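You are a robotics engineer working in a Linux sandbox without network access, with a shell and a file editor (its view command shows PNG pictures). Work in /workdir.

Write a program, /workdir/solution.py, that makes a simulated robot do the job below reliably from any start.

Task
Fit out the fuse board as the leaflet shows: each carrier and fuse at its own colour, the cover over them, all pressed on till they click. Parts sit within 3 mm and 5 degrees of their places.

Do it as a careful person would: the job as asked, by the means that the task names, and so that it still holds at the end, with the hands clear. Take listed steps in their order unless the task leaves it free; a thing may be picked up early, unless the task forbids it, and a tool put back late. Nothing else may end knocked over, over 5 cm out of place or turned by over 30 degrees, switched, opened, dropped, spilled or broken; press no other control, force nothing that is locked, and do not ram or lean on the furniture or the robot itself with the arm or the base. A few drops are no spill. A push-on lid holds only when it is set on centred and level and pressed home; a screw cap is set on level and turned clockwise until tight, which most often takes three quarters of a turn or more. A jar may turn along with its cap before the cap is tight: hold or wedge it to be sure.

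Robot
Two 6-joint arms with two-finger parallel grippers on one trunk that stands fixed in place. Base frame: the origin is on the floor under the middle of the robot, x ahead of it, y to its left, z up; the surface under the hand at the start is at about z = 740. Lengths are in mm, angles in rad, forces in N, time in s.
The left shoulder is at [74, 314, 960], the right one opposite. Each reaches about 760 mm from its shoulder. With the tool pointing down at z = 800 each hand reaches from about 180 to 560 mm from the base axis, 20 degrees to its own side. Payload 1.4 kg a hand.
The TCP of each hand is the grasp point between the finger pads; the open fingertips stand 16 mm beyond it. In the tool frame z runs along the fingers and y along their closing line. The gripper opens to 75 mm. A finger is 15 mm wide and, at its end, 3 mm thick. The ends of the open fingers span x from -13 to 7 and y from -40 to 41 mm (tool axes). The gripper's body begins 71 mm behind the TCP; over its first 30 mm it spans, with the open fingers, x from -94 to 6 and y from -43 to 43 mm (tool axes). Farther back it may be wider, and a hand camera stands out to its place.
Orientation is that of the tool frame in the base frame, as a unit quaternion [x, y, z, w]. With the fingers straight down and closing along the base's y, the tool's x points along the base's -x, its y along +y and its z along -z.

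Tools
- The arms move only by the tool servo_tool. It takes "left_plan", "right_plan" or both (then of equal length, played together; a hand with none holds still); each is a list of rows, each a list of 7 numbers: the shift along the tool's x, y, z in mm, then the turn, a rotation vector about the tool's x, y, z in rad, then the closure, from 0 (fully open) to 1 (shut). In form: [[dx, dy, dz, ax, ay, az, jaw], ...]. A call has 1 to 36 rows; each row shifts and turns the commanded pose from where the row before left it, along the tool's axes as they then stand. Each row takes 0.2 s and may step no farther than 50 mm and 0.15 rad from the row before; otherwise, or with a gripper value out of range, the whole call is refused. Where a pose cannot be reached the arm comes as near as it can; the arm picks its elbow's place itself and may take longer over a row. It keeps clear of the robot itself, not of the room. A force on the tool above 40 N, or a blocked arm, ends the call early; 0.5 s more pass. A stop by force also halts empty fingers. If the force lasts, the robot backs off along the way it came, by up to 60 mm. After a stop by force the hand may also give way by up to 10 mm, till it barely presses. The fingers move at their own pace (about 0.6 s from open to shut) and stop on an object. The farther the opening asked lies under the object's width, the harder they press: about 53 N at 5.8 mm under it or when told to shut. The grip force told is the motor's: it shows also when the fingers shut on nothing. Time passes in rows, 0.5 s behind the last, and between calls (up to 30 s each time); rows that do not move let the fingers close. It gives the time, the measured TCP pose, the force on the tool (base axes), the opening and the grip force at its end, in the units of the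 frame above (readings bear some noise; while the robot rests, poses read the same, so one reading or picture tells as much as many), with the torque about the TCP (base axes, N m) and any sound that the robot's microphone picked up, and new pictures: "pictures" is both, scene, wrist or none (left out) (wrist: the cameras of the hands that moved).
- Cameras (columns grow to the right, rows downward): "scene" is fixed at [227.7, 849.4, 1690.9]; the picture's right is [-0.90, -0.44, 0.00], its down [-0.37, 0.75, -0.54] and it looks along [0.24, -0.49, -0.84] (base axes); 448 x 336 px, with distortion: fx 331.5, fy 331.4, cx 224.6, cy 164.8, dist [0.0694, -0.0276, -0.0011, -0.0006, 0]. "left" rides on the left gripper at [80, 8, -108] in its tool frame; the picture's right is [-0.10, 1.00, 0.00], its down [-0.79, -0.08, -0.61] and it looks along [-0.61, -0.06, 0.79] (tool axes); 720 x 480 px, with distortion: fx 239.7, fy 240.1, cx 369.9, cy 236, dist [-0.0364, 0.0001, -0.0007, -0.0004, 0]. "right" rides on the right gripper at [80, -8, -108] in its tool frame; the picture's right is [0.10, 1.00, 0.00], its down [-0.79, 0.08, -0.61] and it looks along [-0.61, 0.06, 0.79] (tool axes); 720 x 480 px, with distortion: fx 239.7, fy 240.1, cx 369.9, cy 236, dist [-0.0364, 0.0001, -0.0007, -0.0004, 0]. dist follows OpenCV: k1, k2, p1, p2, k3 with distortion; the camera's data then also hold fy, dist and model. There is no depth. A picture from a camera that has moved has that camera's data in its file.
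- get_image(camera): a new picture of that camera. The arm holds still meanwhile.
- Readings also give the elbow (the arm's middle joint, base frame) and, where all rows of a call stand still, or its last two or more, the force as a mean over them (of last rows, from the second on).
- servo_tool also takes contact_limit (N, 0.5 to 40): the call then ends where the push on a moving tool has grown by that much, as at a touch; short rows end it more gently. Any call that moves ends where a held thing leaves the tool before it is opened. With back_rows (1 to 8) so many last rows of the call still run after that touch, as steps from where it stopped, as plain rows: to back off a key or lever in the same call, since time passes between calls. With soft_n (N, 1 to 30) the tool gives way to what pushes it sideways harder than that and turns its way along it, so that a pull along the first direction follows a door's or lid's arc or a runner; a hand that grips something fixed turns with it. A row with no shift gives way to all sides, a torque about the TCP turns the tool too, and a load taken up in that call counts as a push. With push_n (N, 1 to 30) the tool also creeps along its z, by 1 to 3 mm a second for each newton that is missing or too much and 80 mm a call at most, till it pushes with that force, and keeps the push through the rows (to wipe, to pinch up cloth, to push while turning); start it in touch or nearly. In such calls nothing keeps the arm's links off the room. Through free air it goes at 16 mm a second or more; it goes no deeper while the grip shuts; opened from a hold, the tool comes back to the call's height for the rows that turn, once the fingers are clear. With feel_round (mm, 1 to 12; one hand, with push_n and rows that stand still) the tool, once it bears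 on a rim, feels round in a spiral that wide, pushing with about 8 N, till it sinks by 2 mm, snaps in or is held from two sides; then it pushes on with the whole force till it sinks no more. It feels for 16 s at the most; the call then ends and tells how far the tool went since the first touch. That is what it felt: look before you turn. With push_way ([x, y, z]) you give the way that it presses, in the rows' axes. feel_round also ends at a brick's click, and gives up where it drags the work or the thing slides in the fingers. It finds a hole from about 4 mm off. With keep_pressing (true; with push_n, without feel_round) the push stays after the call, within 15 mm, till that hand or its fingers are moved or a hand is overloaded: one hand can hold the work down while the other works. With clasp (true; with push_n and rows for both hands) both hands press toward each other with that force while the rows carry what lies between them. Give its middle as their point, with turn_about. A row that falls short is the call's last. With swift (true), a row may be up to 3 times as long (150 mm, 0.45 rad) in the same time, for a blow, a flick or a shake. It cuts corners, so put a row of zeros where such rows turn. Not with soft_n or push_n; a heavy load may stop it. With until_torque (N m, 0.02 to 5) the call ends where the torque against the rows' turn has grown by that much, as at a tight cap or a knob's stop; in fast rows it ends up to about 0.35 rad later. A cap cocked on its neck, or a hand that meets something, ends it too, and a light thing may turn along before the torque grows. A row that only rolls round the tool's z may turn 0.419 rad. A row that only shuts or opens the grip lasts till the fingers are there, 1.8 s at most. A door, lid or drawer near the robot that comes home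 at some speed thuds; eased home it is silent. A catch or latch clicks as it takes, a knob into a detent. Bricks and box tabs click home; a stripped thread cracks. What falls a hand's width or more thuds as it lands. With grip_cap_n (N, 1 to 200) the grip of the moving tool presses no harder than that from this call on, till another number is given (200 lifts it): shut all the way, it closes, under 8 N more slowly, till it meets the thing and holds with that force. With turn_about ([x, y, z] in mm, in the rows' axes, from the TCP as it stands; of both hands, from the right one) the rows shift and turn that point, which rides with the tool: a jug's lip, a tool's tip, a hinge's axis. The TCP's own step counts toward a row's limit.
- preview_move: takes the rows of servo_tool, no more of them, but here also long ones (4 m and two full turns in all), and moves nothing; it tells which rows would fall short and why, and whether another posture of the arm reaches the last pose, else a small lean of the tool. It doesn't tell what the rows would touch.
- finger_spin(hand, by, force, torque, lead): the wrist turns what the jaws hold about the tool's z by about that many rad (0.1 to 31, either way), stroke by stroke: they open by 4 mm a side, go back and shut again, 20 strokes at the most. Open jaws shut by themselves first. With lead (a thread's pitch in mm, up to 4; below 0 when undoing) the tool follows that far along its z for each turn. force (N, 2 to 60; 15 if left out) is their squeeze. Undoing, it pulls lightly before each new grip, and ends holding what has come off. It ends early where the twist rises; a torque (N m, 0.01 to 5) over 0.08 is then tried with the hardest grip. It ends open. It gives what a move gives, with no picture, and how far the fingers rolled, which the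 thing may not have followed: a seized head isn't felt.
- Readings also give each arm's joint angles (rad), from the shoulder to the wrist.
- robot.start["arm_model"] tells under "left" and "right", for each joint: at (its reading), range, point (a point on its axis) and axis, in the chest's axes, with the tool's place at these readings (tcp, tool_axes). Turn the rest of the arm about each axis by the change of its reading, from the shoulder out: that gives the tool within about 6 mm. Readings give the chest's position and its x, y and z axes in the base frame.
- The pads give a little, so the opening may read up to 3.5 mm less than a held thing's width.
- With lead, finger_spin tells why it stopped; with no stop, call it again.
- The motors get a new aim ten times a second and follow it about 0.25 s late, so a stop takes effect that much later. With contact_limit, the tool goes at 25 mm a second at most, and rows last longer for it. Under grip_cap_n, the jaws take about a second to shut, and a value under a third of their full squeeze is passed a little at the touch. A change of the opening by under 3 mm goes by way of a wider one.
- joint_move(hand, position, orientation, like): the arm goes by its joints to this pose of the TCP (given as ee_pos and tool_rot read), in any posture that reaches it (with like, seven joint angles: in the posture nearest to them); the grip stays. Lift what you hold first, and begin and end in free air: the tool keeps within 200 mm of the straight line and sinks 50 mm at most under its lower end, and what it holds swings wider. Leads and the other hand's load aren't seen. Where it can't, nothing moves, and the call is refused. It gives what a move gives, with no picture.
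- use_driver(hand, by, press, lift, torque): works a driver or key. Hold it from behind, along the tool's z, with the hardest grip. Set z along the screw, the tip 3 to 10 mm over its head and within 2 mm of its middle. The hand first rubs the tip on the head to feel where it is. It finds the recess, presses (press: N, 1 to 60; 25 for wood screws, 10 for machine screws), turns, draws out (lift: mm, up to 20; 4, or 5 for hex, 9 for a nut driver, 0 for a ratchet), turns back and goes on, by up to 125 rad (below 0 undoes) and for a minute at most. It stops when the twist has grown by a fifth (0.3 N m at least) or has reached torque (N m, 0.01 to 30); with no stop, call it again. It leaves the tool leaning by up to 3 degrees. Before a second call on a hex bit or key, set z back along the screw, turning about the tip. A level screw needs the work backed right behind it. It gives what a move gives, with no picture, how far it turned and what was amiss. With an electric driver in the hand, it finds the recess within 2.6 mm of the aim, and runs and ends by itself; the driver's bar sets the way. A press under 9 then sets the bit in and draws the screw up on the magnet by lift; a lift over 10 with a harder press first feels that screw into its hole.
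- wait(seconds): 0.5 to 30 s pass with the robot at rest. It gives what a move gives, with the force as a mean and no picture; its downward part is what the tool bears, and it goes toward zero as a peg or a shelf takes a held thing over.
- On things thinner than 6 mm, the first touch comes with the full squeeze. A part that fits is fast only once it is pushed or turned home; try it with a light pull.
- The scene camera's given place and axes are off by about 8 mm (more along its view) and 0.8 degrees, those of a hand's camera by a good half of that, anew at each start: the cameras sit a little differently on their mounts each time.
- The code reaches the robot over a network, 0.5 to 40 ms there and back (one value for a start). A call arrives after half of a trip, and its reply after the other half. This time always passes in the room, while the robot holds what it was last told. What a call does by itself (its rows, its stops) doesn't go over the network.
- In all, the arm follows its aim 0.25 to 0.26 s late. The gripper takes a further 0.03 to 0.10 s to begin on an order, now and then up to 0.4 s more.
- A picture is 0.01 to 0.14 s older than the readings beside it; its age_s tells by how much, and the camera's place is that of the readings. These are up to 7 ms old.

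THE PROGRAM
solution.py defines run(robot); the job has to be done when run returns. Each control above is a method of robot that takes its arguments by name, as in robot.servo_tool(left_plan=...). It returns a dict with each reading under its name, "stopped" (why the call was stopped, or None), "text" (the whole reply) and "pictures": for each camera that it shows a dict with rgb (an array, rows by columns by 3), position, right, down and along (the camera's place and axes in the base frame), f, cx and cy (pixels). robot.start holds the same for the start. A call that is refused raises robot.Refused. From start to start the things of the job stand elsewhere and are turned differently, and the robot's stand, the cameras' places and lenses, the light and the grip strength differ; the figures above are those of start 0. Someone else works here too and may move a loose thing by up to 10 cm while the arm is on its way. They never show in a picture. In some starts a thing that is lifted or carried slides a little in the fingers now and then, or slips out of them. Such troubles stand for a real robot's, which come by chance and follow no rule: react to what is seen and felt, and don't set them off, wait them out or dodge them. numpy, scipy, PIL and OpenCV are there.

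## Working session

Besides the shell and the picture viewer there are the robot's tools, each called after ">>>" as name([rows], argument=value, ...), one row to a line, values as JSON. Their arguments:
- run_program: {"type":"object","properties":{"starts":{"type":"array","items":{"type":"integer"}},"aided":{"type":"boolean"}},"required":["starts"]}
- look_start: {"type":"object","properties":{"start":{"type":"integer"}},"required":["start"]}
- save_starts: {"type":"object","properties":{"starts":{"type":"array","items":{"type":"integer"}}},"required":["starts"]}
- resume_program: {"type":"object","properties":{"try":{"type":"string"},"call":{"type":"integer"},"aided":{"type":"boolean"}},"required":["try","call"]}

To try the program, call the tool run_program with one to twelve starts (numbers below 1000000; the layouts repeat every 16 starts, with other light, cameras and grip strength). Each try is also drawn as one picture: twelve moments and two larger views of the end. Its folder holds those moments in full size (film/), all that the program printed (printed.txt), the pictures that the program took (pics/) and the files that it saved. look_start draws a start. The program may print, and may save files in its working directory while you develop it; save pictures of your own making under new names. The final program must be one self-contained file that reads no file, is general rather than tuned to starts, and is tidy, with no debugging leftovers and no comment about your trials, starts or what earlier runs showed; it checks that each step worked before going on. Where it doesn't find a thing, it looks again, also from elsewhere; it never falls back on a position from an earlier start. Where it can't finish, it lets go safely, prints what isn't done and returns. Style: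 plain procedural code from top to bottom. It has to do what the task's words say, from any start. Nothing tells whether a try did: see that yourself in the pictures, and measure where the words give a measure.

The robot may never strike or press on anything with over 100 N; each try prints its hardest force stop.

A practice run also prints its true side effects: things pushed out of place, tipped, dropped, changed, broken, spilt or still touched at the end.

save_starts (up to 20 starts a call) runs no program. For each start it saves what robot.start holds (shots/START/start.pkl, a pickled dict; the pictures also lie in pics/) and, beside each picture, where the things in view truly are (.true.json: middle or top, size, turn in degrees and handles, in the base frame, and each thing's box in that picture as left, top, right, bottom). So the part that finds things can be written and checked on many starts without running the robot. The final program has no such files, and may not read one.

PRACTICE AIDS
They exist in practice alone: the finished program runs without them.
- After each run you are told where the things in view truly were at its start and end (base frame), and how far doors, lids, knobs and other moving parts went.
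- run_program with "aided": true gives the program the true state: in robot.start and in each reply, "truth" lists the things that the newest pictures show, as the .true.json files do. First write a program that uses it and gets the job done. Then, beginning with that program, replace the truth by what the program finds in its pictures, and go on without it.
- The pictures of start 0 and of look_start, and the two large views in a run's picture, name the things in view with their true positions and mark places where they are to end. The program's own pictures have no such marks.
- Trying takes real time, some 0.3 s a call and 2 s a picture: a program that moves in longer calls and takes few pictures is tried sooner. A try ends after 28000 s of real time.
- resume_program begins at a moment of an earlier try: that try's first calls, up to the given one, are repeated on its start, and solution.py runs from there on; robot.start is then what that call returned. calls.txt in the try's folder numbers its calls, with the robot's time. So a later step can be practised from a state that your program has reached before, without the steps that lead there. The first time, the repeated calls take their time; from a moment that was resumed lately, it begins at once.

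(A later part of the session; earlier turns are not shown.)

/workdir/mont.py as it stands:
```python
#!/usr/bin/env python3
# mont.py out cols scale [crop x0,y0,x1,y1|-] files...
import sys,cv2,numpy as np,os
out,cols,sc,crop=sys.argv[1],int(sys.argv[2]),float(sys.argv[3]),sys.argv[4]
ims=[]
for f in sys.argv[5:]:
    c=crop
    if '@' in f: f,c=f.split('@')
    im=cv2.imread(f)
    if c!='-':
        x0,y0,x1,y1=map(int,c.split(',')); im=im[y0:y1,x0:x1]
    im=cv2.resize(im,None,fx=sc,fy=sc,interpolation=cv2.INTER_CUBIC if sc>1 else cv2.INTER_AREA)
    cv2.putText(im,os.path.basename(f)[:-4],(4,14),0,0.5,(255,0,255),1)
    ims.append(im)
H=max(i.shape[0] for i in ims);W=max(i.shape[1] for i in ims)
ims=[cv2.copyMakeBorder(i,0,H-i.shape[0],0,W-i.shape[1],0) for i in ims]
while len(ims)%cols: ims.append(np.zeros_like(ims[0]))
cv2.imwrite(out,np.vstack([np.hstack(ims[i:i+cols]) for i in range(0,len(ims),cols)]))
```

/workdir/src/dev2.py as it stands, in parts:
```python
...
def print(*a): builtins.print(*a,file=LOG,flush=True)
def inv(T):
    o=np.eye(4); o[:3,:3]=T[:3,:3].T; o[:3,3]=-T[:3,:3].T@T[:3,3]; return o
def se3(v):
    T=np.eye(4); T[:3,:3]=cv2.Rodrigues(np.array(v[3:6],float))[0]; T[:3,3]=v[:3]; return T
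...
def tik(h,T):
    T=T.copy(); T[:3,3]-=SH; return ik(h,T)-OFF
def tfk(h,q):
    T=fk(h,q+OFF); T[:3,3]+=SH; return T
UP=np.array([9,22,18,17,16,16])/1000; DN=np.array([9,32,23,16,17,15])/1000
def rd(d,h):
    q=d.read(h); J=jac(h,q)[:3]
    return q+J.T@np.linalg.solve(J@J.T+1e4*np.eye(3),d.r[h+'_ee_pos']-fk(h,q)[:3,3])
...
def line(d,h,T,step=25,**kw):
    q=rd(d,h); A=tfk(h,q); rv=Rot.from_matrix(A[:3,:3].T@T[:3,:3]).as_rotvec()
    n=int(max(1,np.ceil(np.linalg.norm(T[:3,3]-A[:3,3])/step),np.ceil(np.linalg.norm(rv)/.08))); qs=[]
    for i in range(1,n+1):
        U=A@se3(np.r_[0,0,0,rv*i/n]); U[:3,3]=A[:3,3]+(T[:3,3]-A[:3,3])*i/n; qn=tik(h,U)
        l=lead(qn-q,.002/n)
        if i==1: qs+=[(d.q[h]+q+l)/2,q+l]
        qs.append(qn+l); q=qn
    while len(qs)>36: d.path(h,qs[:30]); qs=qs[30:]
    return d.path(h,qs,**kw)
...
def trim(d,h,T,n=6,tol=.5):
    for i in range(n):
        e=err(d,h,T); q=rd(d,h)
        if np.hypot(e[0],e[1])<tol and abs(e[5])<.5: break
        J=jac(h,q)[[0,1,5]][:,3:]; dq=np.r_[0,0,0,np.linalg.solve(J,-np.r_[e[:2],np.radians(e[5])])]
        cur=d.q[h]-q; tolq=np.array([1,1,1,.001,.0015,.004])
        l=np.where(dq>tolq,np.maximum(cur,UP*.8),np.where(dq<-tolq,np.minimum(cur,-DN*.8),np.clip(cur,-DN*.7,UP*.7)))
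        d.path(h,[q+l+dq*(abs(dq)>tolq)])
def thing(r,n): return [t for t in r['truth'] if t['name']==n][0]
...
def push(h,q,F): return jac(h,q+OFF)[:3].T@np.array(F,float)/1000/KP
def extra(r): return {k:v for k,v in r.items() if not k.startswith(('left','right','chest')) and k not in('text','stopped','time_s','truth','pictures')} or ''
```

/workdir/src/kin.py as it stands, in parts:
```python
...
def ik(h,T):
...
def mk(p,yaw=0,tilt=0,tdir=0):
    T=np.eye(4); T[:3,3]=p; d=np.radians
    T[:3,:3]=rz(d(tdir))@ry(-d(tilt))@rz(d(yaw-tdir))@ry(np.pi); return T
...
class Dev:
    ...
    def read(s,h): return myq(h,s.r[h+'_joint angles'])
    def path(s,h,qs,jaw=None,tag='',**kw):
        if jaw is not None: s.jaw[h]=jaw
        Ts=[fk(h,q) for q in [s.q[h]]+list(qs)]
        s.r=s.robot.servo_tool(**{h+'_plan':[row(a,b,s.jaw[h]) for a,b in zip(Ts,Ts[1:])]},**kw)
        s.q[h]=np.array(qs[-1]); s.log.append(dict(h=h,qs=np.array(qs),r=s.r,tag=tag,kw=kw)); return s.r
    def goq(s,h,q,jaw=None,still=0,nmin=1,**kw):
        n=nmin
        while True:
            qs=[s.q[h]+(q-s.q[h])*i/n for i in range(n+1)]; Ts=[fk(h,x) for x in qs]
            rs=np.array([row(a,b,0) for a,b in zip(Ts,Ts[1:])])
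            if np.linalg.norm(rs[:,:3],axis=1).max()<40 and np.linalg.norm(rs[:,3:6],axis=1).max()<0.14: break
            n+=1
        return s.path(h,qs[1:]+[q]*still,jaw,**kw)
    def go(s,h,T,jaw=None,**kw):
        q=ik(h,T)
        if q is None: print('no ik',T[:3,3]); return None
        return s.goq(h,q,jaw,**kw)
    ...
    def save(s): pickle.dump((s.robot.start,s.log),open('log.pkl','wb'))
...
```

```bash
cd /workdir; R=$(ls -d runs/* | tail -1); echo $R; cat $R/dev.txt | sed 's/  */ /g; s/\.0\b//g' | cut -c1-200; tail -1 $R/calls.txt
```

```text
runs/008_start0
 [-0.6 0. 49. ] 0 1 tcp [-0.3 -0.4 59.3] Fz -3.4 
OFF [3, 0] [ 3.5 -0.1 29. ] 0 2 tcp [ 3.9 -1.1 38.9] Fz 1 
 down [ 3.5 -0.1 22. ] 0 1 tcp [ 4.1 -1.3 31.7] Fz -0.2 
 3N [ 3.5 -0.1 22. ] 0 1 tcp [ 3.3 -1.3 31.5] Fz 8.6 
 wig 0.03 [ 3.5 -0.1 22. ] 0 1 tcp [ 3.2 -1.5 31.5] Fz 8.4 
 wig 0.05 [ 3.5 -0.1 22. ] 0 1 tcp [ 3.3 -0.9 31.5] Fz 7.8 
 wig 0.07 [ 3.5 -0.1 22. ] 0 1 tcp [ 3.4 -0.6 31.3] Fz 7.1 
OFF [0, 3] [-1.8 3.4 29. ] 0 1 tcp [-1.8 1.3 38.6] Fz 1.9 
 down [-5.2 2.3 22. ] 0 0 tcp [-4.1 2.4 31.5] Fz -1.9 
 3N [-5.2 2.3 22. ] 0 0 tcp [-5.1 2.2 31.4] Fz 8.7 
 wig 0.03 [-5.2 2.3 22. ] 0 0 tcp [-4.9 2.7 31.4] Fz 9.2 
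 wig 0.05 [-5.2 2.3 22. ] 0 0 tcp [-5. 2.7 31.2] Fz 8.2 
 wig 0.07 [-5.2 2.3 22. ] 0 0 tcp [-4.9 2.6 31.1] Fz 9.6 
OFF [-2, 0] [-2.6 0.5 27. ] 0 1 tcp [-2.6 -1.8 37.1] Fz 1.1 
 down [ 1. -1.5 23. ] 0 2 tcp [ 0.7 -3.3 33.6] Fz 0.5 
 3N [-0.9 -1. 18. ] 0 1 tcp [-1.6 -2. 27.1] Fz 4.7 
 wig 0.03 [-0.9 -1. 17. ] 0 1 tcp [-1.3 -1.4 27. ] Fz 5.7 
 wig 0.05 [-0.9 -1. 17. ] 0 2 tcp [-1.4 -1.9 26.6] Fz 5.2 
 wig 0.07 [-0.6 0. 15. ] 0 2 tcp [-1.6 -1.2 24.9] Fz 4.3 
OFF [0, -2] [ 0.1 -1.2 31. ] 0 2 tcp [-0.4 -2.8 40.5] Fz 0.5 
 down [-1.9 -0.7 22. ] 0 1 tcp [-2.2 -2.1 31.4] Fz 0.5 
 3N [-0.9 -1. 18. ] 0 1 tcp [-1.4 -1.8 27.4] Fz 4.3 
 wig 0.03 [-0.9 -1. 17. ] 0 1 tcp [-1.5 -1.6 27. ] Fz 6 
 wig 0.05 [-0.9 -1. 17. ] 0 1 tcp [-2. -1.3 26.6] Fz 5.4 
 wig 0.07 [-0.9 -1. 16. ] 0 1 tcp [-1.8 -1.1 26.1] Fz 3.8 
OFF [1, 1] [ 1.8 1.4 33. ] 0 2 tcp [ 1. -0.1 42.4] Fz 1.7 
 down [-2.3 1.5 22. ] 0 1 tcp [-2.3 1. 31.3] Fz 5.1 
 3N [-2.3 1.5 22. ] 0 1 tcp [-2.8 1.2 31.3] Fz 8.7 
 wig 0.03 [-2.3 1.5 22. ] 0 1 tcp [-2.7 1.2 31.3] Fz 9.4 
 wig 0.05 [-2.3 1.5 22. ] 0 1 tcp [-2.7 1.3 31.4] Fz 8.1 
 wig 0.07 [-2.3 1.5 22. ] 0 1 tcp [-2.6 1.4 31.4] Fz 8.4 
OFF [0, 0] [-2.3 1.5 26. ] 0 0 tcp [-2.3 2. 35.6] Fz 0.9 
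 down [-5.2 2.3 22. ] 0 0 tcp [-4.4 3.3 31.7] Fz 1.9 
 3N [-5. 3.2 22. ] 0 0 tcp [-5.3 3. 31.3] Fz 8.3 
 wig 0.03 [-5. 3.2 22. ] 0 0 tcp [-5.2 3.1 31.3] Fz 7.7 
 wig 0.05 [-5. 3.2 22. ] 0 0 tcp [-5.2 3.2 31.3] Fz 9.8 
 wig 0.07 [-5. 3.2 22. ] 0 0 tcp [-5.1 3.3 31.3] Fz 9 
F 3 [-5. 3.2 22. ] 0 0 tcp [-5.2 3.2 31.2] Fz 8.9 
F 3 [-5. 3.2 22. ] 0 0 tcp [-5.2 3.2 31.2] Fz 9.3 
F 3 [-5. 3.2 22. ] 0 0 tcp [-5.2 3.2 31.2] Fz 8.6 
F 6 [-5. 3.2 22. ] 0 0 tcp [-5.4 3. 31.1] Fz 12 
F 9 [-5. 3.2 22. ] 0 0 tcp [-5.8 3.1 31.1] Fz 15.8 
F 12 [-5. 3.2 22. ] 0 0 tcp [-6.1 2.8 30.8] Fz 17.3 
F 15 [-5. 3.2 22. ] 0 0 tcp [-6.3 2.9 30.6] Fz 20.6 
F 18 [-5. 3.2 22. ] 0 0 tcp [-8.3 3.6 29.6] Fz 23.5 
F 21 [-5. 3.2 22. ] 0 0 tcp [-8.7 3.6 29.5] Fz 25.7 
F 24 [-5. 3.2 22. ] 0 0 tcp [-9.6 4.1 28. ] Fz 27.7 
F 28 [-5. 3.2 22. ] 0 0 tcp [-10.7 4.5 25.4] Fz 32.2 
F 32 [-5. 3.2 22. ] 0 0 tcp [-11.1 4.6 25.3] Fz 37.4 
relax [-5. 3.2 22. ] 0 0 tcp [-4.9 3.4 31.3] Fz 4.5 
open [-5. 3.2 22. ] 0 0 tcp [-5.3 3.7 31. ] Fz 2.3 
up [-5. 3.2 22. ] 0 0 tcp [ 2.8 -0.8 67.7] Fz -2.9 
267 298.7 s servo_tool
```

```bash
cd /workdir; cat > src/e4.py <<'EOF'
def run(robot):
    d=Dev(robot); h='left'
    def sh(t):
        r=robot.wait(seconds=1.5); d.r=r; print(t,((rd(d,h)-q0)*1000).round(0),r['left_wrist_force'],r['left_wrist_torque'])
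    try:
        T=mk([440,300,870],0); d.go(h,T); q0=d.q[h].copy()
        for w in ([1,1,-1,1,1,1],[0,1,1,0,0,0]):
            d.path(h,[q0+np.array(w)*np.array([.5,1,1,1,1,1])*a*(1 if k//2%2 else -1) for k,a in enumerate(np.linspace(.035,0,30))])
        sh('start')
        for a in (2,4,6,8,10,12,14,12,10,8,6,4,2,0,-2,-4,-6,-8,-10,-12,0,0,0,12,12,12,0):
            d.path(h,[ik(h,T@se3([0,0,0,0,a/1000,0]))]); sh(f'ry {a}')
        for a in (.25,.5,.75,1,1.25,1.5,1.75,2,2.25,2.5,0,0,-2.5,-2.5,0):
            d.path(h,[ik(h,T@se3([a,0,0,0,0,0]))]); sh(f'x {a}')
        for a in (3,6,9,12,0,-12,-12):
            d.path(h,[ik(h,T@se3([0,0,0,0,0,a/1000]))]); sh(f'rz {a}')
    finally: d.save()
EOF
cat src/kin.py src/dev2.py src/e4.py > solution.py
```

```text
(no output)
```

>>> run_program(starts=[0], aided=true)

```text
start 0: the program ran to its end; ended at 154 s after 102 calls; force stops 0; side effects: none; picture: runs/009_start0/film.png
truly, at the start (base frame, mm): slate fuse board middle [442.0, 283.0, 758.0], turned 15.0 degrees; green fuse carrier middle [414.0, 485.0, 769.0], turned -101.0 degrees; green fuse middle [354.0, -16.0, 757.0], turned -85.0 degrees; yellow fuse carrier middle [340.0, 657.0, 761.0], turned 56.0 degrees; yellow fuse middle [532.0, -21.0, 747.0], turned 67.0 degrees; red fuse carrier middle [451.0, 423.0, 769.0], turned -92.0 degrees; red fuse middle [342.0, 131.0, 747.0], turned -51.0 degrees; blue fuse carrier middle [496.0, 540.0, 769.0], turned -96.0 degrees; blue fuse middle [359.0, -64.0, 757.0], turned -85.0 degrees; clear fuse cover middle [604.0, -140.0, 783.0], turned -22.0 degrees; fuse holder middle [357.0, -41.0, 747.0], turned -85.0 degrees; carrier holder middle [454.0, 513.0, 751.0], turned -92.0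 degrees
truly, at the end (base frame, mm): slate fuse board middle [442.0, 283.0, 758.0], turned 15.0 degrees; green fuse carrier middle [414.0, 485.0, 769.0], turned -101.0 degrees; green fuse middle [354.0, -16.0, 757.0], turned -85.0 degrees; yellow fuse carrier middle [340.0, 657.0, 761.0], turned 56.0 degrees; yellow fuse middle [532.0, -21.0, 747.0], turned 67.0 degrees; red fuse carrier middle [451.0, 423.0, 769.0], turned -92.0 degrees; red fuse middle [342.0, 131.0, 747.0], turned -51.0 degrees; blue fuse carrier middle [496.0, 540.0, 769.0], turned -96.0 degrees; blue fuse middle [359.0, -64.0, 757.0], turned -85.0 degrees; clear fuse cover middle [604.0, -140.0, 783.0], turned -22.0 degrees; fuse holder middle [357.0, -41.0, 747.0], turned -85.0 degrees; carrier holder middle [454.0, 513.0, 751.0], turned -92.0 degrees; leaflet middle [780.0, 315.0, 873.0], turned -100.0 degrees
```

```bash
cd /workdir; R=$(ls -d runs/* | tail -1); echo $R; cat $R/dev.txt | sed 's/  */ /g; s/\.0\b//g; s/,//g; s/\. / /g' | cut -c1-200; tail -1 $R/calls.txt
```

```text
runs/009_start0
start [-2 1 6 -2 -0 0.] [-0.4 0.2 -1] [-0.02 0.08 -0.01]
ry 2 [-2 1 6 -2 -0 0.] [-0.9 0.7 -0.8] [-0.02 -0.01 -0.03]
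ry 4 [ 0 1 5 -1 2 0.] [-4.2 -0.4 -2.1] [-0.01 -0.07 0.01]
ry 6 [-0 2 3 -1 2 -0.] [-4.1 0.3 -1.5] [-0.01 -0.05 0.03]
ry 8 [-1 2 2 -0 1 0.] [-4.5 0.9 -1.6] [0 -0.08 0]
ry 10 [-0 2 2 -0 2 -0.] [-3.7 0.4 -0.6] [0.03 -0.04 0.01]
ry 12 [-1 1 3 -1 1 0.] [-1.3 -0.7 -1.1] [-0.01 -0.06 0]
ry 14 [-0 2 0 1 2 -0.] [-5 0.4 -1.9] [0.01 -0.1 0]
ry 12 [ 1 3 -1 4 1 0.] [-7.9 -0.1 -2.4] [-0.01 -0.1 0]
ry 10 [ 1 3 -2 5 2 -0.] [-6.8 -0.5 -1.8] [0.02 -0.05 0.07]
ry 8 [ 1 3 -1 3 1 0.] [-3.5 0.1 -1.6] [-0.01 -0.02 0.02]
ry 6 [ 0 3 -2 4 2 0.] [-4.5 0.3 -0.6] [-0.04 -0.02 -0.01]
ry 4 [ 1 3 -3 4 1 0.] [-4.1 1 -1.3] [0.02 -0.03 -0.02]
ry 2 [ 1 3 -3 4 1 0.] [-3.2 0.2 -0.2] [0.01 -0.06 0]
ry 0 [ 1 3 -3 3 1 0.] [-2.6 -0.3 -0.2] [-0.03 -0.04 -0.03]
ry -2 [ 1 3 -3 4 1 0.] [-0.5 0.5 -0.7] [0.04 -0.04 -0.02]
ry -4 [-0 2 -1 2 -0 -0.] [2.6 -0.7 1.2] [-0.01 0.09 -0.01]
ry -6 [-0 2 -1 2 -0 -0.] [4 0.2 0.4] [0 0.04 0.01]
ry -8 [-0 2 -1 2 -0 -0.] [3 -0.1 0.2] [0 0.03 -0.01]
ry -10 [ 2 1 1 1 2 -0.] [5.1 -0.1 0.9] [0.01 0.12 0.01]
ry -12 [ 2 1 2 0 2 -0.] [5.3 0.1 0.8] [0.01 0.11 0.06]
ry 0 [ 0 1 2 1 -0 0.] [2.9 0 0.1] [-0.02 0.08 -0.02]
ry 0 [ 0 1 2 1 -0 0.] [3.4 0.2 0.6] [-0.01 0.04 -0.03]
ry 0 [ 0 1 2 1 -0 0.] [3.9 0.2 0.8] [0 0.05 -0.03]
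ry 12 [ 2 3 -1 3 2 0.] [-6.4 -0.8 -1.7] [0 -0.07 0]
ry 12 [ 2 3 -2 4 2 0.] [-6.9 -0.2 -1.9] [-0.03 -0.1 0]
ry 12 [ 2 4 -3 4 2 0.] [-6.1 -0.8 -1.1] [-0.01 -0.1 0.03]
ry 0 [ 2 3 -3 4 2 -0.] [-3.6 0 -1] [-0.04 -0.05 0]
x 0.25 [ 0 3 -2 3 2 0.] [-1.3 -0.1 -0.1] [-0.02 0.01 -0.05]
x 0.5 [ 1 3 -2 3 2 0.] [-1.5 -1 -0.2] [0.02 0 -0.05]
x 0.75 [ 1 3 -2 2 2 0.] [-1 -0.1 0.1] [-0.04 -0.01 -0.01]
x 1 [ 0 2 -1 2 2 0.] [1.9 -1 -0.5] [-0.03 0.01 -0.03]
x 1.25 [ 0 2 -1 2 2 0.] [1 0.1 -0.1] [-0.02 0.04 -0.02]
x 1.5 [ 1 2 -1 2 2 -0.] [3.2 -0.1 0.6] [-0.01 0 -0.02]
x 1.75 [ 1 2 -0 2 2 -0.] [2.2 -0.2 0.3] [0 0 0.02]
x 2 [ 1 2 1 2 2 -0.] [2.4 0.1 0.9] [-0.03 -0.03 0.01]
x 2.25 [ 1 2 1 2 2 -0.] [1.8 -0.1 0] [0 0 0.01]
x 2.5 [0 1 2 2 2 0.] [4.6 0.4 0.8] [0.04 0.03 0]
x 0 [ 1 2 -1 4 2 0.] [-2.6 0 -0.5] [-0.03 0.01 -0.03]
x 0 [ 1 3 -1 3 2 0.] [-2 -0.7 -0.7] [0.03 -0.02 0]
x -2.5 [-0 3 -7 4 2 -0.] [-6.6 0 -1.1] [0.03 -0.04 0.02]
x -2.5 [ 1 4 -8 4 2 0.] [-6.1 -0.5 -2.3] [-0.01 -0.03 0]
x 0 [ 0 3 -5 2 2 0.] [0.2 0.2 -0.5] [-0.03 0.02 0]
rz 3 [ 1 3 -6 3 2 0.] [0 0.6 0.5] [0.01 0.04 0]
rz 6 [ 0 3 -5 2 2 2.] [0.3 -0.3 0.5] [-0.03 0.01 0.04]
rz 9 [ 0 3 -5 2 2 2.] [0.3 -0.2 0.2] [0.03 0.03 0.07]
rz 12 [ 0 3 -5 2 2 2.] [0.8 -0.2 0.5] [0.01 -0.02 0]
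rz 0 [ 1 3 -5 2 1 0.] [0.7 -0.4 0.9] [0.04 -0.01 -0.01]
rz -12 [ 2 3 -5 2 2 -0.] [0.4 1 0] [-0.01 0 -0.05]
rz -12 [ 2 3 -4 2 2 -0.] [0.6 0.3 -0.2] [0 0.02 -0.08]
102 153.5 s wait
```

```bash
cd /workdir; sed -i 's/    while len(qs)>36/    qs+=[qs[-1]]*2\n    while len(qs)>36/; s/d.path(h,\[q+l+dq\*(abs(dq)>tolq)\])/d.path(h,[q+l+dq*(abs(dq)>tolq)]*3)/' src/dev2.py
Q=$(python3 -c "
import pickle;print(pickle.load(open('runs/006_start0/log.pkl','rb'))[1][-1]['qs'][-1].tolist())"); cat > src/e3.py <<EOF
def run(robot):
    d=Dev(robot); h='left'; d.q[h]=np.array($Q)
    B=se3([442,283,740,0,0,np.radians(15)]); S=B@se3([27,9.5,36,0,0,0]); name=['red fuse carrier']
    def rel():
        try: c=thing(d.r,name[0])
        except IndexError: return '?'
        return (inv(S)@np.r_[c['centre'],1])[:3].round(1),c['yaw']+165,c['tilt']
    def sh(t): print(t,*rel(),'tcp',(inv(S)@tfk(h,rd(d,h)))[:3,3].round(1),'Fz',d.r['left_wrist_force'][2],d.r['left_finger_gap'],d.r['stopped'] or '',extra(d.r))
    MID=(UP-DN)/2
    def press(Fs):
        for F in Fs:
            q=rd(d,h); qc=q+MID+[0,.027,0,0,0,0]+push(h,q,[0,0,-F]); d.goq(h,qc,still=2); sh(f'F {F}')
            if d.r['stopped'] or extra(d.r): break
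    try:
        P=S@[-1.5,-1.3,0,1]
        T=mk([P[0]+1.2,P[1],835],-75); line(d,h,T); line(d,h,T); trim(d,h,T); d.path(h,[d.q[h]],pictures='wrist',tag='hold'); sh('')
        T[2,3]=812; line(d,h,T,step=6); sh('hover'); trim(d,h,T); sh('trim'); d.path(h,[d.q[h]],pictures='wrist',tag='hold')
        press((1,1,1,3,3,6,6,9,9,12,15,18,21,24,28,32)); print(d.r['text'][-300:])
        d.goq(h,rd(d,h)); sh('relax'); d.path(h,[d.q[h]]*3,jaw=.5,pictures='wrist',tag='seat'); sh('open')
        T[2,3]=850; line(d,h,T); sh('up')
        for yaw,tilt,td in ((-75,0,0),(15,0,0),(15,35,15),(-30,30,-30),(-75,35,-75),(105,35,105)):
            d.goq(h,tik(h,mk([P[0]-15*np.cos(np.radians(yaw))*(tilt>0),P[1]-15*np.sin(np.radians(yaw))*(tilt>0),838],yaw,tilt,td)),jaw=0,still=2,pictures='wrist',tag='seat')
        name[0]='red fuse'; c=thing(robot.start,name[0]); x,y,z=c['centre']
        d.goq(h,tik(h,mk([x,y,850],c['yaw']+90)),jaw=.5)
        T=mk([x,y,790],c['yaw']+90); line(d,h,T); trim(d,h,T); d.path(h,[d.q[h]],pictures='wrist',tag='f')
        T[2,3]=759; line(d,h,T,step=6); trim(d,h,T); d.path(h,[d.q[h]],pictures='wrist',tag='f'); sh('down')
        d.path(h,[d.q[h]]*4,jaw=1,pictures='wrist',tag='f'); sh('shut')
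        T[2,3]=860; line(d,h,T,step=15,pictures='wrist',tag='f'); sh('up')
        T=mk([P[0],P[1],850],-75); d.goq(h,tik(h,T)); line(d,h,T); T[2,3]=825; line(d,h,T); trim(d,h,T); sh('over');  d.path(h,[d.q[h]],pictures='wrist',tag='f')
        T[:2,3]-=S[:2,:2]@(rel()[0][:2]-[.5,-.5]); T[2,3]=816; line(d,h,T,step=4); trim(d,h,T); sh('hover'); d.path(h,[d.q[h]],pictures='wrist',tag='f')
        press((1,1,1,1,3,3,6,6,9,9,12,15,18,21,24,28,32))
        d.goq(h,rd(d,h)); sh('relax'); d.path(h,[d.q[h]]*3,jaw=.5,pictures='wrist',tag='fseat'); sh('open')
        T[2,3]=850; line(d,h,T); sh('up')
        for yaw,tilt,td in ((15,0,0),(15,35,15),(-75,35,-75)):
            d.goq(h,tik(h,mk([P[0]-15*np.cos(np.radians(yaw))*(tilt>0),P[1]-15*np.sin(np.radians(yaw))*(tilt>0),842],yaw,tilt,td)),jaw=0,still=2,pictures='wrist',tag='fseat')
    finally: d.save()
EOF
cat src/kin.py src/dev2.py src/e3.py > solution.py
```

```text
(no output)
```

>>> resume_program(try="runs/006_start0", call=157, aided=true)

```text
start 0: the program crashed; ended at 191 s after 28 calls; force stops 0; side effects: none; picture: runs/010_start0/film.png
truly, at the start (base frame, mm): slate fuse board middle [442.0, 283.0, 758.0], turned 15.0 degrees; green fuse carrier middle [414.0, 485.0, 769.0], turned -101.0 degrees; green fuse middle [354.0, -16.0, 757.0], turned -85.0 degrees; yellow fuse carrier middle [340.0, 657.0, 761.0], turned 56.0 degrees; yellow fuse middle [532.0, -21.0, 747.0], turned 67.0 degrees; red fuse carrier middle [451.0, 423.0, 769.0], turned -92.0 degrees; red fuse middle [342.0, 131.0, 747.0], turned -51.0 degrees; blue fuse carrier middle [496.0, 540.0, 769.0], turned -96.0 degrees; blue fuse middle [359.0, -64.0, 757.0], turned -85.0 degrees; clear fuse cover middle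 [604.0, -140.0, 783.0], turned -22.0 degrees; fuse holder middle [357.0, -41.0, 747.0], turned -85.0 degrees; carrier holder middle [454.0, 513.0, 751.0], turned -92.0 degrees
truly, at the end (base frame, mm): slate fuse board middle [442.0, 283.0, 758.0], turned 15.0 degrees; green fuse carrier middle [414.0, 485.0, 769.0], turned -101.0 degrees; green fuse middle [354.0, -16.0, 757.0], turned -85.0 degrees; yellow fuse carrier middle [340.0, 657.0, 761.0], turned 56.0 degrees; yellow fuse middle [532.0, -21.0, 747.0], turned 67.0 degrees; red fuse carrier middle [466.0, 298.0, 784.0], turned -165.0 degrees; red fuse middle [342.0, 131.0, 747.0], turned -51.0 degrees; blue fuse carrier middle [496.0, 540.0, 769.0], turned -96.0 degrees; blue fuse middle [359.0, -64.0, 757.0], turned -85.0 degrees; clear fuse cover middle [604.0, -140.0, 783.0], turned -22.0 degrees; carrier holder middle [454.0, 513.0, 751.0], turned -92.0 degrees; fuse holder middle [357.0, -41.0, 747.0], turned -85.0 degrees; leaflet middle [780.0, 315.0, 873.0], turned -100.0 degrees
Traceback (most recent call last):
  File "solution.py", line 130, in run
    d.goq(h,tik(h,mk([P[0]-15*np.cos(np.radians(yaw))*(tilt>0),P[1]-15*np.sin(np.radians(yaw))*(tilt>0),838],yaw,tilt,td)),jaw=0,still=2,pictures='wrist',tag='seat')
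            ~~~^^^^^^^^^^^^^^^^^^^^^^^^^^^^^^^^^^^^^^^^^^^^^^^^^^^^^^^^^^^^^^^^^^^^^^^^^^^^^^^^^^^^^^^^^^^^^^^^^^^^^^^^^^^
  File "solution.py", line 76, in tik
    T=T.copy(); T[:3,3]-=SH; return ik(h,T)-OFF
                                    ~~~~~~~^~~~
TypeError: unsupported operand type(s) for -: 'NoneType' and 'float'
```

```bash
cd /workdir; R=$(ls -d runs/* | tail -1); echo $R; cat $R/dev.txt | sed 's/  */ /g; s/\.0\b//g' | cut -c1-200; tail -1 $R/calls.txt; ls $R/pics/*left.png | xargs -n1 basename | tr '\n' ' '
```

```text
runs/010_start0
 [ 0.1 -1.2 49. ] 0 1 tcp [-0. -1.9 59.3] Fz -3.3 25.3 
hover [-2.8 -0.4 23. ] 0 1 tcp [-2.1 -0.8 32.7] Fz 2.5 25.3 
trim [ 0.1 -1.2 22. ] 0 1 tcp [-0.6 -1.8 32. ] Fz 2.4 25.3 
F 1 [-0.9 -1. 20. ] 0 1 tcp [-1.1 -1.8 30. ] Fz 2.2 25.3 
F 1 [-0.9 -1. 19. ] 0 1 tcp [-0.5 -1.9 29.2] Fz 2.3 25.3 
F 1 [-0.9 -1. 19. ] 0 1 tcp [-0.5 -2. 29. ] Fz 2.5 25.3 
F 3 [-0.9 -1. 18. ] 0 1 tcp [-0.8 -2.5 27.6] Fz 3.9 25.3 
F 3 [-0.9 -1. 18. ] 0 1 tcp [-0.9 -2.6 27.5] Fz 5.7 25.3 
F 6 [-0.9 -1. 14. ] 0 1 tcp [-0.7 -2.3 23.6] Fz 6.3 25.3 
F 6 [-0.9 -1. 14. ] 0 1 tcp [-0.7 -2.3 23.5] Fz 8.6 25.3 
F 9 [-0.9 -1. 13. ] 0 1 tcp [-1. -2.3 22.3] Fz 11.1 25.3 
F 9 [-0.9 -1. 13. ] 0 1 tcp [-1. -2.3 22.1] Fz 11.4 25.3 
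F 12 [-0.9 -1. 12. ] 0 1 tcp [-1.3 -2. 21. ] Fz 13.8 25.3 
F 15 [ 0.1 -1.2 8. ] 0 1 tcp [-1.4 -2.3 17.1] Fz 15.7 25.3 {'heard': 'snap'}
e: 0
right_joint angles: [0.831, 0.403, 0, 1.398, 1.333, 1.555, 0.81]
right_elbow: [140.6, -209.3, 1202.9]
left joints allow a turn about the tool's z of: [0.698, -3.491]
chest position: [-0.3, -0.1, 960]
chest axes: [[1, 0, 0.0002], [0, 1, 0.0001], [-0.0002, -0.0001, 1]]
heard: snap
relax [ 0.1 -1.2 8. ] 0 1 tcp [-0. -2.3 17.6] Fz 2.4 25.3 
open [ 0.1 -1.2 8. ] 0 0 tcp [ 0.1 -1.4 17.4] Fz -0.1 37.3 
up [ 0.1 -1.2 8. ] 0 0 tcp [ 0.6 -2. 76.6] Fz -4.2 37.3 
185 190.8 s servo_tool
184_left.png 190_left.png 194_left.png 209_left.png 211_left.png 212_left.png 214_left.png 215_left.png 216_left.png 
```

```bash
cd /workdir; Q=$(python3 -c "
import pickle;print(pickle.load(open('runs/010_start0/log.pkl','rb'))[1][-1]['qs'][-1].tolist())")
python3 - <<EOF
import re
s=open('src/e3.py').read()
s=re.sub(r"d.q\[h\]=np.array\(.*\)","d.q[h]=np.array($Q)",s,1)
a=s.index("        T=mk([P[0]+1.2"); b=s.index("        name[0]='red fuse'")
s=s[:a]+s[b:]
s=s.replace("c=thing(robot.start,name[0]);","c=dict(centre=[342,131,747],yaw=-51);").replace("(15,35,15),(-75,35,-75)","(15,35,15),(-60,30,-60)").replace("d.goq(h,tik(h,mk([x,y,850],c['yaw']+90)),jaw=.5)","d.goq(h,tik(h,mk([x,y,850],c['yaw']+90)),jaw=.5,pictures='wrist')")
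open('src/e5.py','w').write(s)
EOF
cat src/kin.py src/dev2.py src/e5.py > solution.py
```

```text
<stdin>:3: DeprecationWarning: 'count' is passed as positional argument
```

>>> resume_program(try="runs/010_start0", call=185, aided=true)

```text
start 0: the program ran to its end; ended at 272 s after 50 calls; force stops 0; side effects: none; picture: runs/011_start0/film.png
truly, at the start (base frame, mm): slate fuse board middle [442.0, 283.0, 758.0], turned 15.0 degrees; green fuse carrier middle [414.0, 485.0, 769.0], turned -101.0 degrees; green fuse middle [354.0, -16.0, 757.0], turned -85.0 degrees; yellow fuse carrier middle [340.0, 657.0, 761.0], turned 56.0 degrees; yellow fuse middle [532.0, -21.0, 747.0], turned 67.0 degrees; red fuse carrier middle [451.0, 423.0, 769.0], turned -92.0 degrees; red fuse middle [342.0, 131.0, 747.0], turned -51.0 degrees; blue fuse carrier middle [496.0, 540.0, 769.0], turned -96.0 degrees; blue fuse middle [359.0, -64.0, 757.0], turned -85.0 degrees; clear fuse cover middle [604.0, -140.0, 783.0], turned -22.0 degrees; fuse holder middle [357.0, -41.0, 747.0], turned -85.0 degrees; carrier holder middle [454.0, 513.0, 751.0], turned -92.0 degrees
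truly, at the end (base frame, mm): slate fuse board middle [442.0, 283.0, 758.0], turned 15.0 degrees; green fuse carrier middle [414.0, 485.0, 769.0], turned -101.0 degrees; green fuse middle [354.0, -16.0, 757.0], turned -85.0 degrees; yellow fuse carrier middle [340.0, 657.0, 761.0], turned 56.0 degrees; yellow fuse middle [532.0, -21.0, 747.0], turned 67.0 degrees; red fuse carrier middle [466.0, 298.0, 784.0], turned -165.0 degrees; red fuse middle [414.0, 105.0, 747.0], turned 125.0 degrees; blue fuse carrier middle [495.0, 540.0, 769.0], turned -97.0 degrees; blue fuse middle [359.0, -64.0, 757.0], turned -85.0 degrees; clear fuse cover middle [604.0, -140.0, 783.0], turned -22.0 degrees; fuse holder middle [357.0, -41.0, 747.0], turned -85.0 degrees; carrier holder middle [454.0, 513.0, 751.0], turned -92.0 degrees; leaflet middle [780.0, 315.0, 873.0], turned -100.0 degrees
```

```bash
cd /workdir; R=$(ls -d runs/* | tail -1); echo $R; cat $R/dev.txt | sed 's/  */ /g; s/\.0\b//g' | cut -c1-200; tail -1 $R/calls.txt; ls $R/pics/*left.png | xargs -n1 basename | tr '\n' ' '; ./mont.py v/a.png 4 2.4 270,100,470,300 $(ls $R/pics/*left.png | tail -8)
```

```text
runs/011_start0
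down [-100.1 -174.2 -29. ] 290 126 tcp [-163.1 -130.4 -20.3] Fz 1.2 38.2 
shut [-100.1 -174.2 -29. ] 290 126 tcp [-163. -130.3 -20.4] Fz 1.6 0 
up [-100.1 -174.2 -29. ] 290 126 tcp [-161.8 -130.2 86.9] Fz -4.3 0 
over [-100.1 -174.2 -29. ] 290 126 tcp [-1.1 -1.3 43.3] Fz 1.3 0 
hover [-100.1 -174.2 -29. ] 290 126 tcp [100.4 172.5 40.6] Fz 0.9 0 
F 1 [-100.1 -174.2 -29. ] 290 126 tcp [ 99. 170.8 35.8] Fz 1.7 0 
F 1 [-100.1 -174.2 -29. ] 290 126 tcp [ 97.5 169.8 30.4] Fz 2.4 0 
F 1 [-100.1 -174.2 -29. ] 290 126 tcp [ 96. 169.7 25.7] Fz 2.1 0 
F 1 [-100.1 -174.2 -29. ] 290 126 tcp [ 94.9 169.8 21.7] Fz 1.4 0 
F 3 [-100.1 -174.2 -29. ] 290 126 tcp [ 90.1 169.2 8.8] Fz 1.3 0 
F 3 [-100.1 -174.2 -29. ] 290 126 tcp [ 85.8 168.6 -3.6] Fz 2.1 0 
F 6 [-100.1 -174.2 -29. ] 290 126 tcp [ 85.4 165.9 -22.2] Fz 3 0 
F 6 [-100.1 -174.2 -29. ] 290 126 tcp [ 86.8 165.2 -23.2] Fz 9.4 0 
F 9 [-100.1 -174.2 -29. ] 290 126 tcp [ 86.9 165.1 -23.5] Fz 11.8 0 
F 9 [-100.1 -174.2 -29. ] 290 126 tcp [ 87.2 165.2 -23.4] Fz 12.6 0 
F 12 [-100.1 -174.2 -29. ] 290 126 tcp [ 87.3 165.3 -23.7] Fz 16.2 0 
F 15 [-100.1 -174.2 -29. ] 290 126 tcp [ 86.9 165.2 -23.9] Fz 17.9 0 
F 18 [-100.1 -174.2 -29. ] 290 126 tcp [ 86.1 165.1 -23.8] Fz 20.6 0 
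F 21 [-100.1 -174.2 -29. ] 290 126 tcp [ 85.9 164.9 -24.1] Fz 24.6 0 
F 24 [-100.1 -174.2 -29. ] 290 126 tcp [ 85.5 164.7 -25.3] Fz 26.6 0 
F 28 [-100.1 -174.2 -29. ] 290 126 tcp [ 77.4 166. -34.4] Fz -0.6 0 stopped in row 3 (left hand): the arm was blocked (hand on something outside); the commanded pose is now the measured one {'stops so
relax [-100.1 -174.2 -29. ] 290 126 tcp [ 91.6 167.8 -2.1] Fz -2.2 0 {'stops so far': 1}
open [-100.1 -174.2 -29. ] 290 126 tcp [ 92.7 167. -0.8] Fz -0.9 38.2 {'stops so far': 1}
up [-100.1 -174.2 -29. ] 290 126 tcp [ 95.5 171.6 101.2] Fz -4.5 38.2 {'stops so far': 1}
235 272.2 s servo_tool
217_left.png 218_left.png 224_left.png 229_left.png 230_left.png 231_left.png 239_left.png 249_left.png 269_left.png 271_left.png 272_left.png 273_left.png 
```

View /workdir/v/a.png

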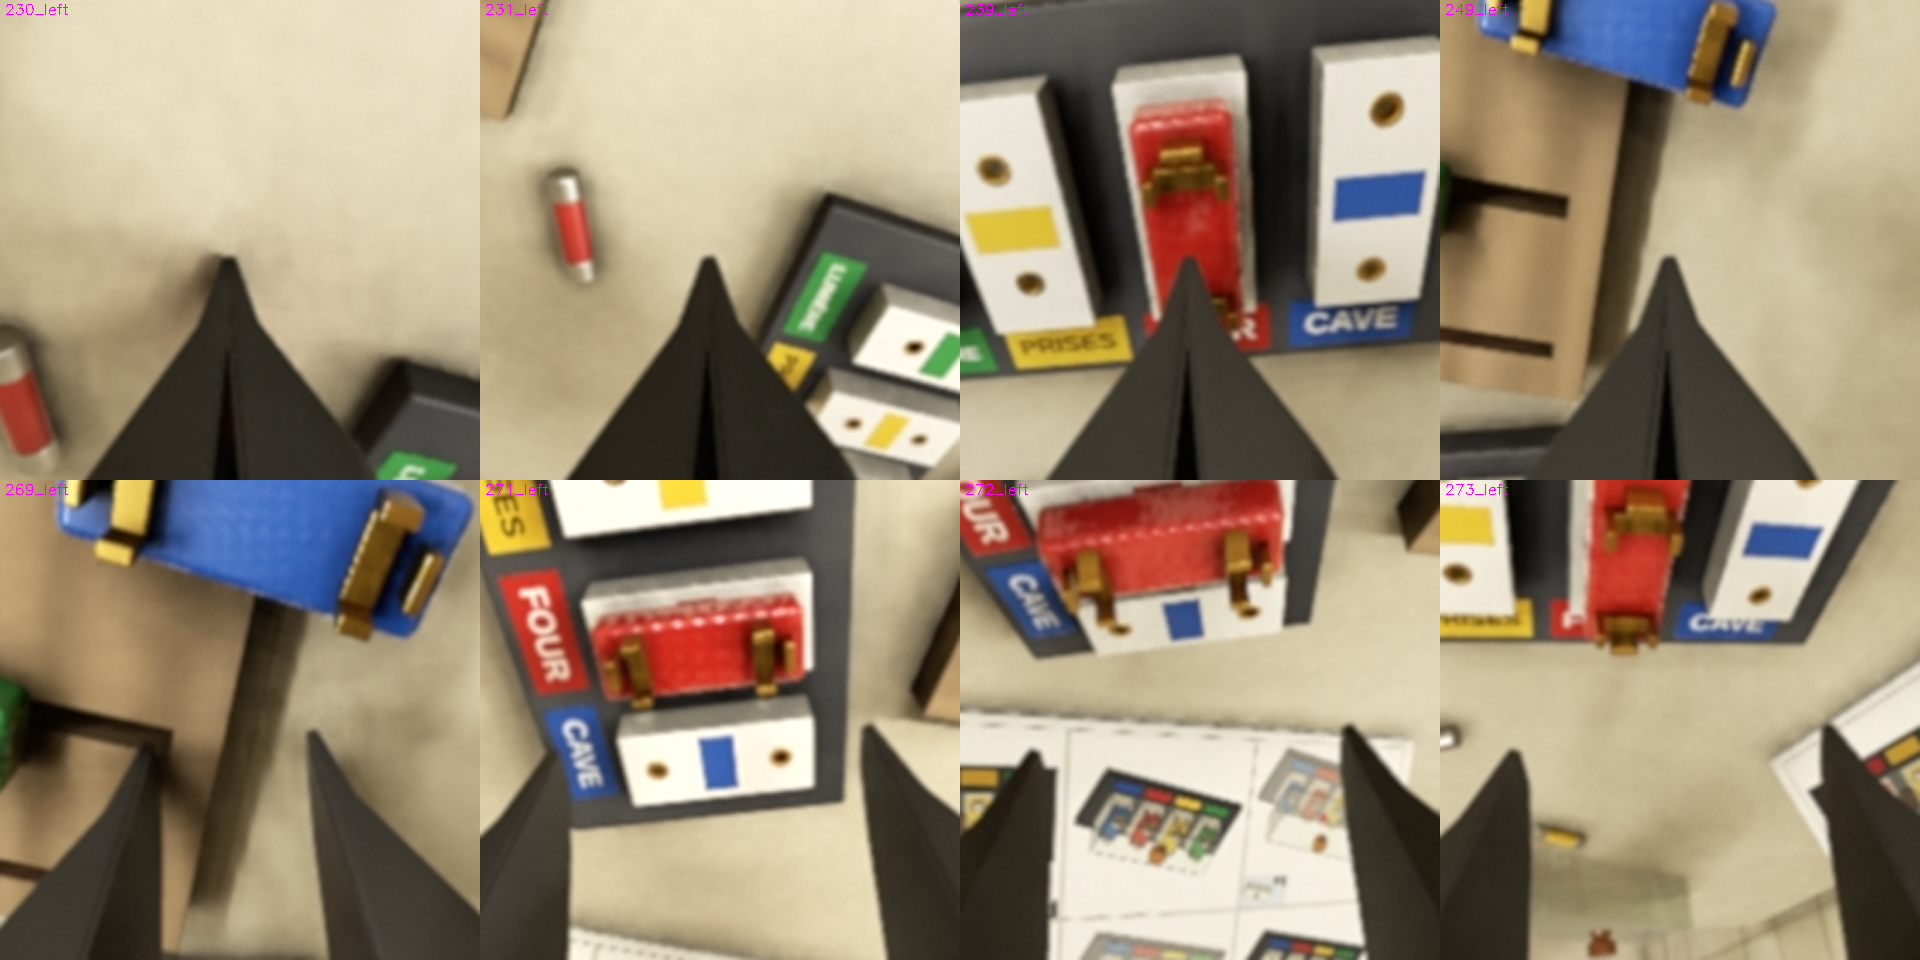

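```bash
cd /workdir; python3 - <<'EOF'
s=open('src/e5.py').read()
s=s.replace("        T=mk([x,y,790]","        c=thing(d.r,name[0]); x,y,z=c['centre']; c['yaw']-=180; line(d,h,mk([x,y,830],c['yaw']+90))\n        T=mk([x,y,790]").replace("T[2,3]=759","T[2,3]=756")
s=s.replace("    finally:","""        d.goq(h,tik(h,mk([250,500,900],30)))
        h='right'
        for p,yaw,tilt in (([520,-130,880],20,0),([560,-140,870],20,10),([600,-140,870],20,25),([600,-140,865],68,25),([600,-140,865],-22,25),([570,-140,870],-80,10),([560,-140,870],110,10),([450,100,900],50,25),([450,150,880],50,35),([450,200,880],50,45),([430,120,850],0,30),([430,130,850],100,30),([430,130,850],150,30),([430,130,850],-50,30)):
            d.go(h,mk(p,yaw,tilt,np.degrees(np.arctan2(p[1]+300,p[0]-60))),still=2,pictures='wrist',tag='cov')
    finally:""")
open('src/e5.py','w').write(s)
EOF
cat src/kin.py src/dev2.py src/e5.py > solution.py
```

```text
(no output)
```

>>> resume_program(try="runs/010_start0", call=185, aided=true)

```text
start 0: the program crashed; ended at 200 s after 4 calls; force stops 0; side effects: none; picture: runs/012_start0/film.png
truly, at the start (base frame, mm): slate fuse board middle [442.0, 283.0, 758.0], turned 15.0 degrees; green fuse carrier middle [414.0, 485.0, 769.0], turned -101.0 degrees; green fuse middle [354.0, -16.0, 757.0], turned -85.0 degrees; yellow fuse carrier middle [340.0, 657.0, 761.0], turned 56.0 degrees; yellow fuse middle [532.0, -21.0, 747.0], turned 67.0 degrees; red fuse carrier middle [451.0, 423.0, 769.0], turned -92.0 degrees; red fuse middle [342.0, 131.0, 747.0], turned -51.0 degrees; blue fuse carrier middle [496.0, 540.0, 769.0], turned -96.0 degrees; blue fuse middle [359.0, -64.0, 757.0], turned -85.0 degrees; clear fuse cover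 middle [604.0, -140.0, 783.0], turned -22.0 degrees; fuse holder middle [357.0, -41.0, 747.0], turned -85.0 degrees; carrier holder middle [454.0, 513.0, 751.0], turned -92.0 degrees
truly, at the end (base frame, mm): slate fuse board middle [442.0, 283.0, 758.0], turned 15.0 degrees; green fuse carrier middle [414.0, 485.0, 769.0], turned -101.0 degrees; green fuse middle [354.0, -16.0, 757.0], turned -85.0 degrees; yellow fuse carrier middle [340.0, 657.0, 761.0], turned 56.0 degrees; yellow fuse middle [532.0, -21.0, 747.0], turned 67.0 degrees; red fuse carrier middle [466.0, 298.0, 784.0], turned -165.0 degrees; red fuse middle [342.0, 131.0, 747.0], turned -51.0 degrees; blue fuse carrier middle [496.0, 540.0, 769.0], turned -96.0 degrees; blue fuse middle [359.0, -64.0, 757.0], turned -85.0 degrees; clear fuse cover middle [604.0, -140.0, 783.0], turned -22.0 degrees; fuse holder middle [357.0, -41.0, 747.0], turned -85.0 degrees; carrier holder middle [454.0, 513.0, 751.0], turned -92.0 degrees
Traceback (most recent call last):
  File "solution.py", line 127, in run
    T=mk([x,y,790],c['yaw']+90); line(d,h,T); trim(d,h,T); d.path(h,[d.q[h]],pictures='wrist',tag='f')
                                 ~~~~^^^^^^^
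  File "solution.py", line 94, in line
    return d.path(h,qs,**kw)
           ~~~~~~^^^^^^^^^^^
  File "solution.py", line 44, in path
    s.r=s.robot.servo_tool(**{h+'_plan':[row(a,b,s.jaw[h]) for a,b in zip(Ts,Ts[1:])]},**kw)
        ~~~~~~~~~~~~~~~~~~^^^^^^^^^^^^^^^^^^^^^^^^^^^^^^^^^^^^^^^^^^^^^^^^^^^^^^^^^^^^^^^^^^
Refused: row 1 steps farther than a row can; nothing moved
```

```bash
cd /workdir; R=$(ls -d runs/* | tail -1); echo $R; cat $R/dev.txt | sed 's/  */ /g; s/\.0\b//g' | cut -c1-200; tail -1 $R/calls.txt; ./mont.py v/a.png 4 2.4 270,100,470,300 $(ls $R/pics/*left.png | tail -8);  ./mont.py v/b.png 3 1.3 130,0,610,360 $(ls $R/pics/*right.png | tail -14 | head -6)
```

```text
runs/012_start0
188 200.2 s servo_toolls: cannot access 'runs/012_start0/pics/*right.png': No such file or directory
Traceback (most recent call last):
  File "/workdir/./mont.py", line 15, in <module>
    H=max(i.shape[0] for i in ims);W=max(i.shape[1] for i in ims)
ValueError: max() iterable argument is empty
```

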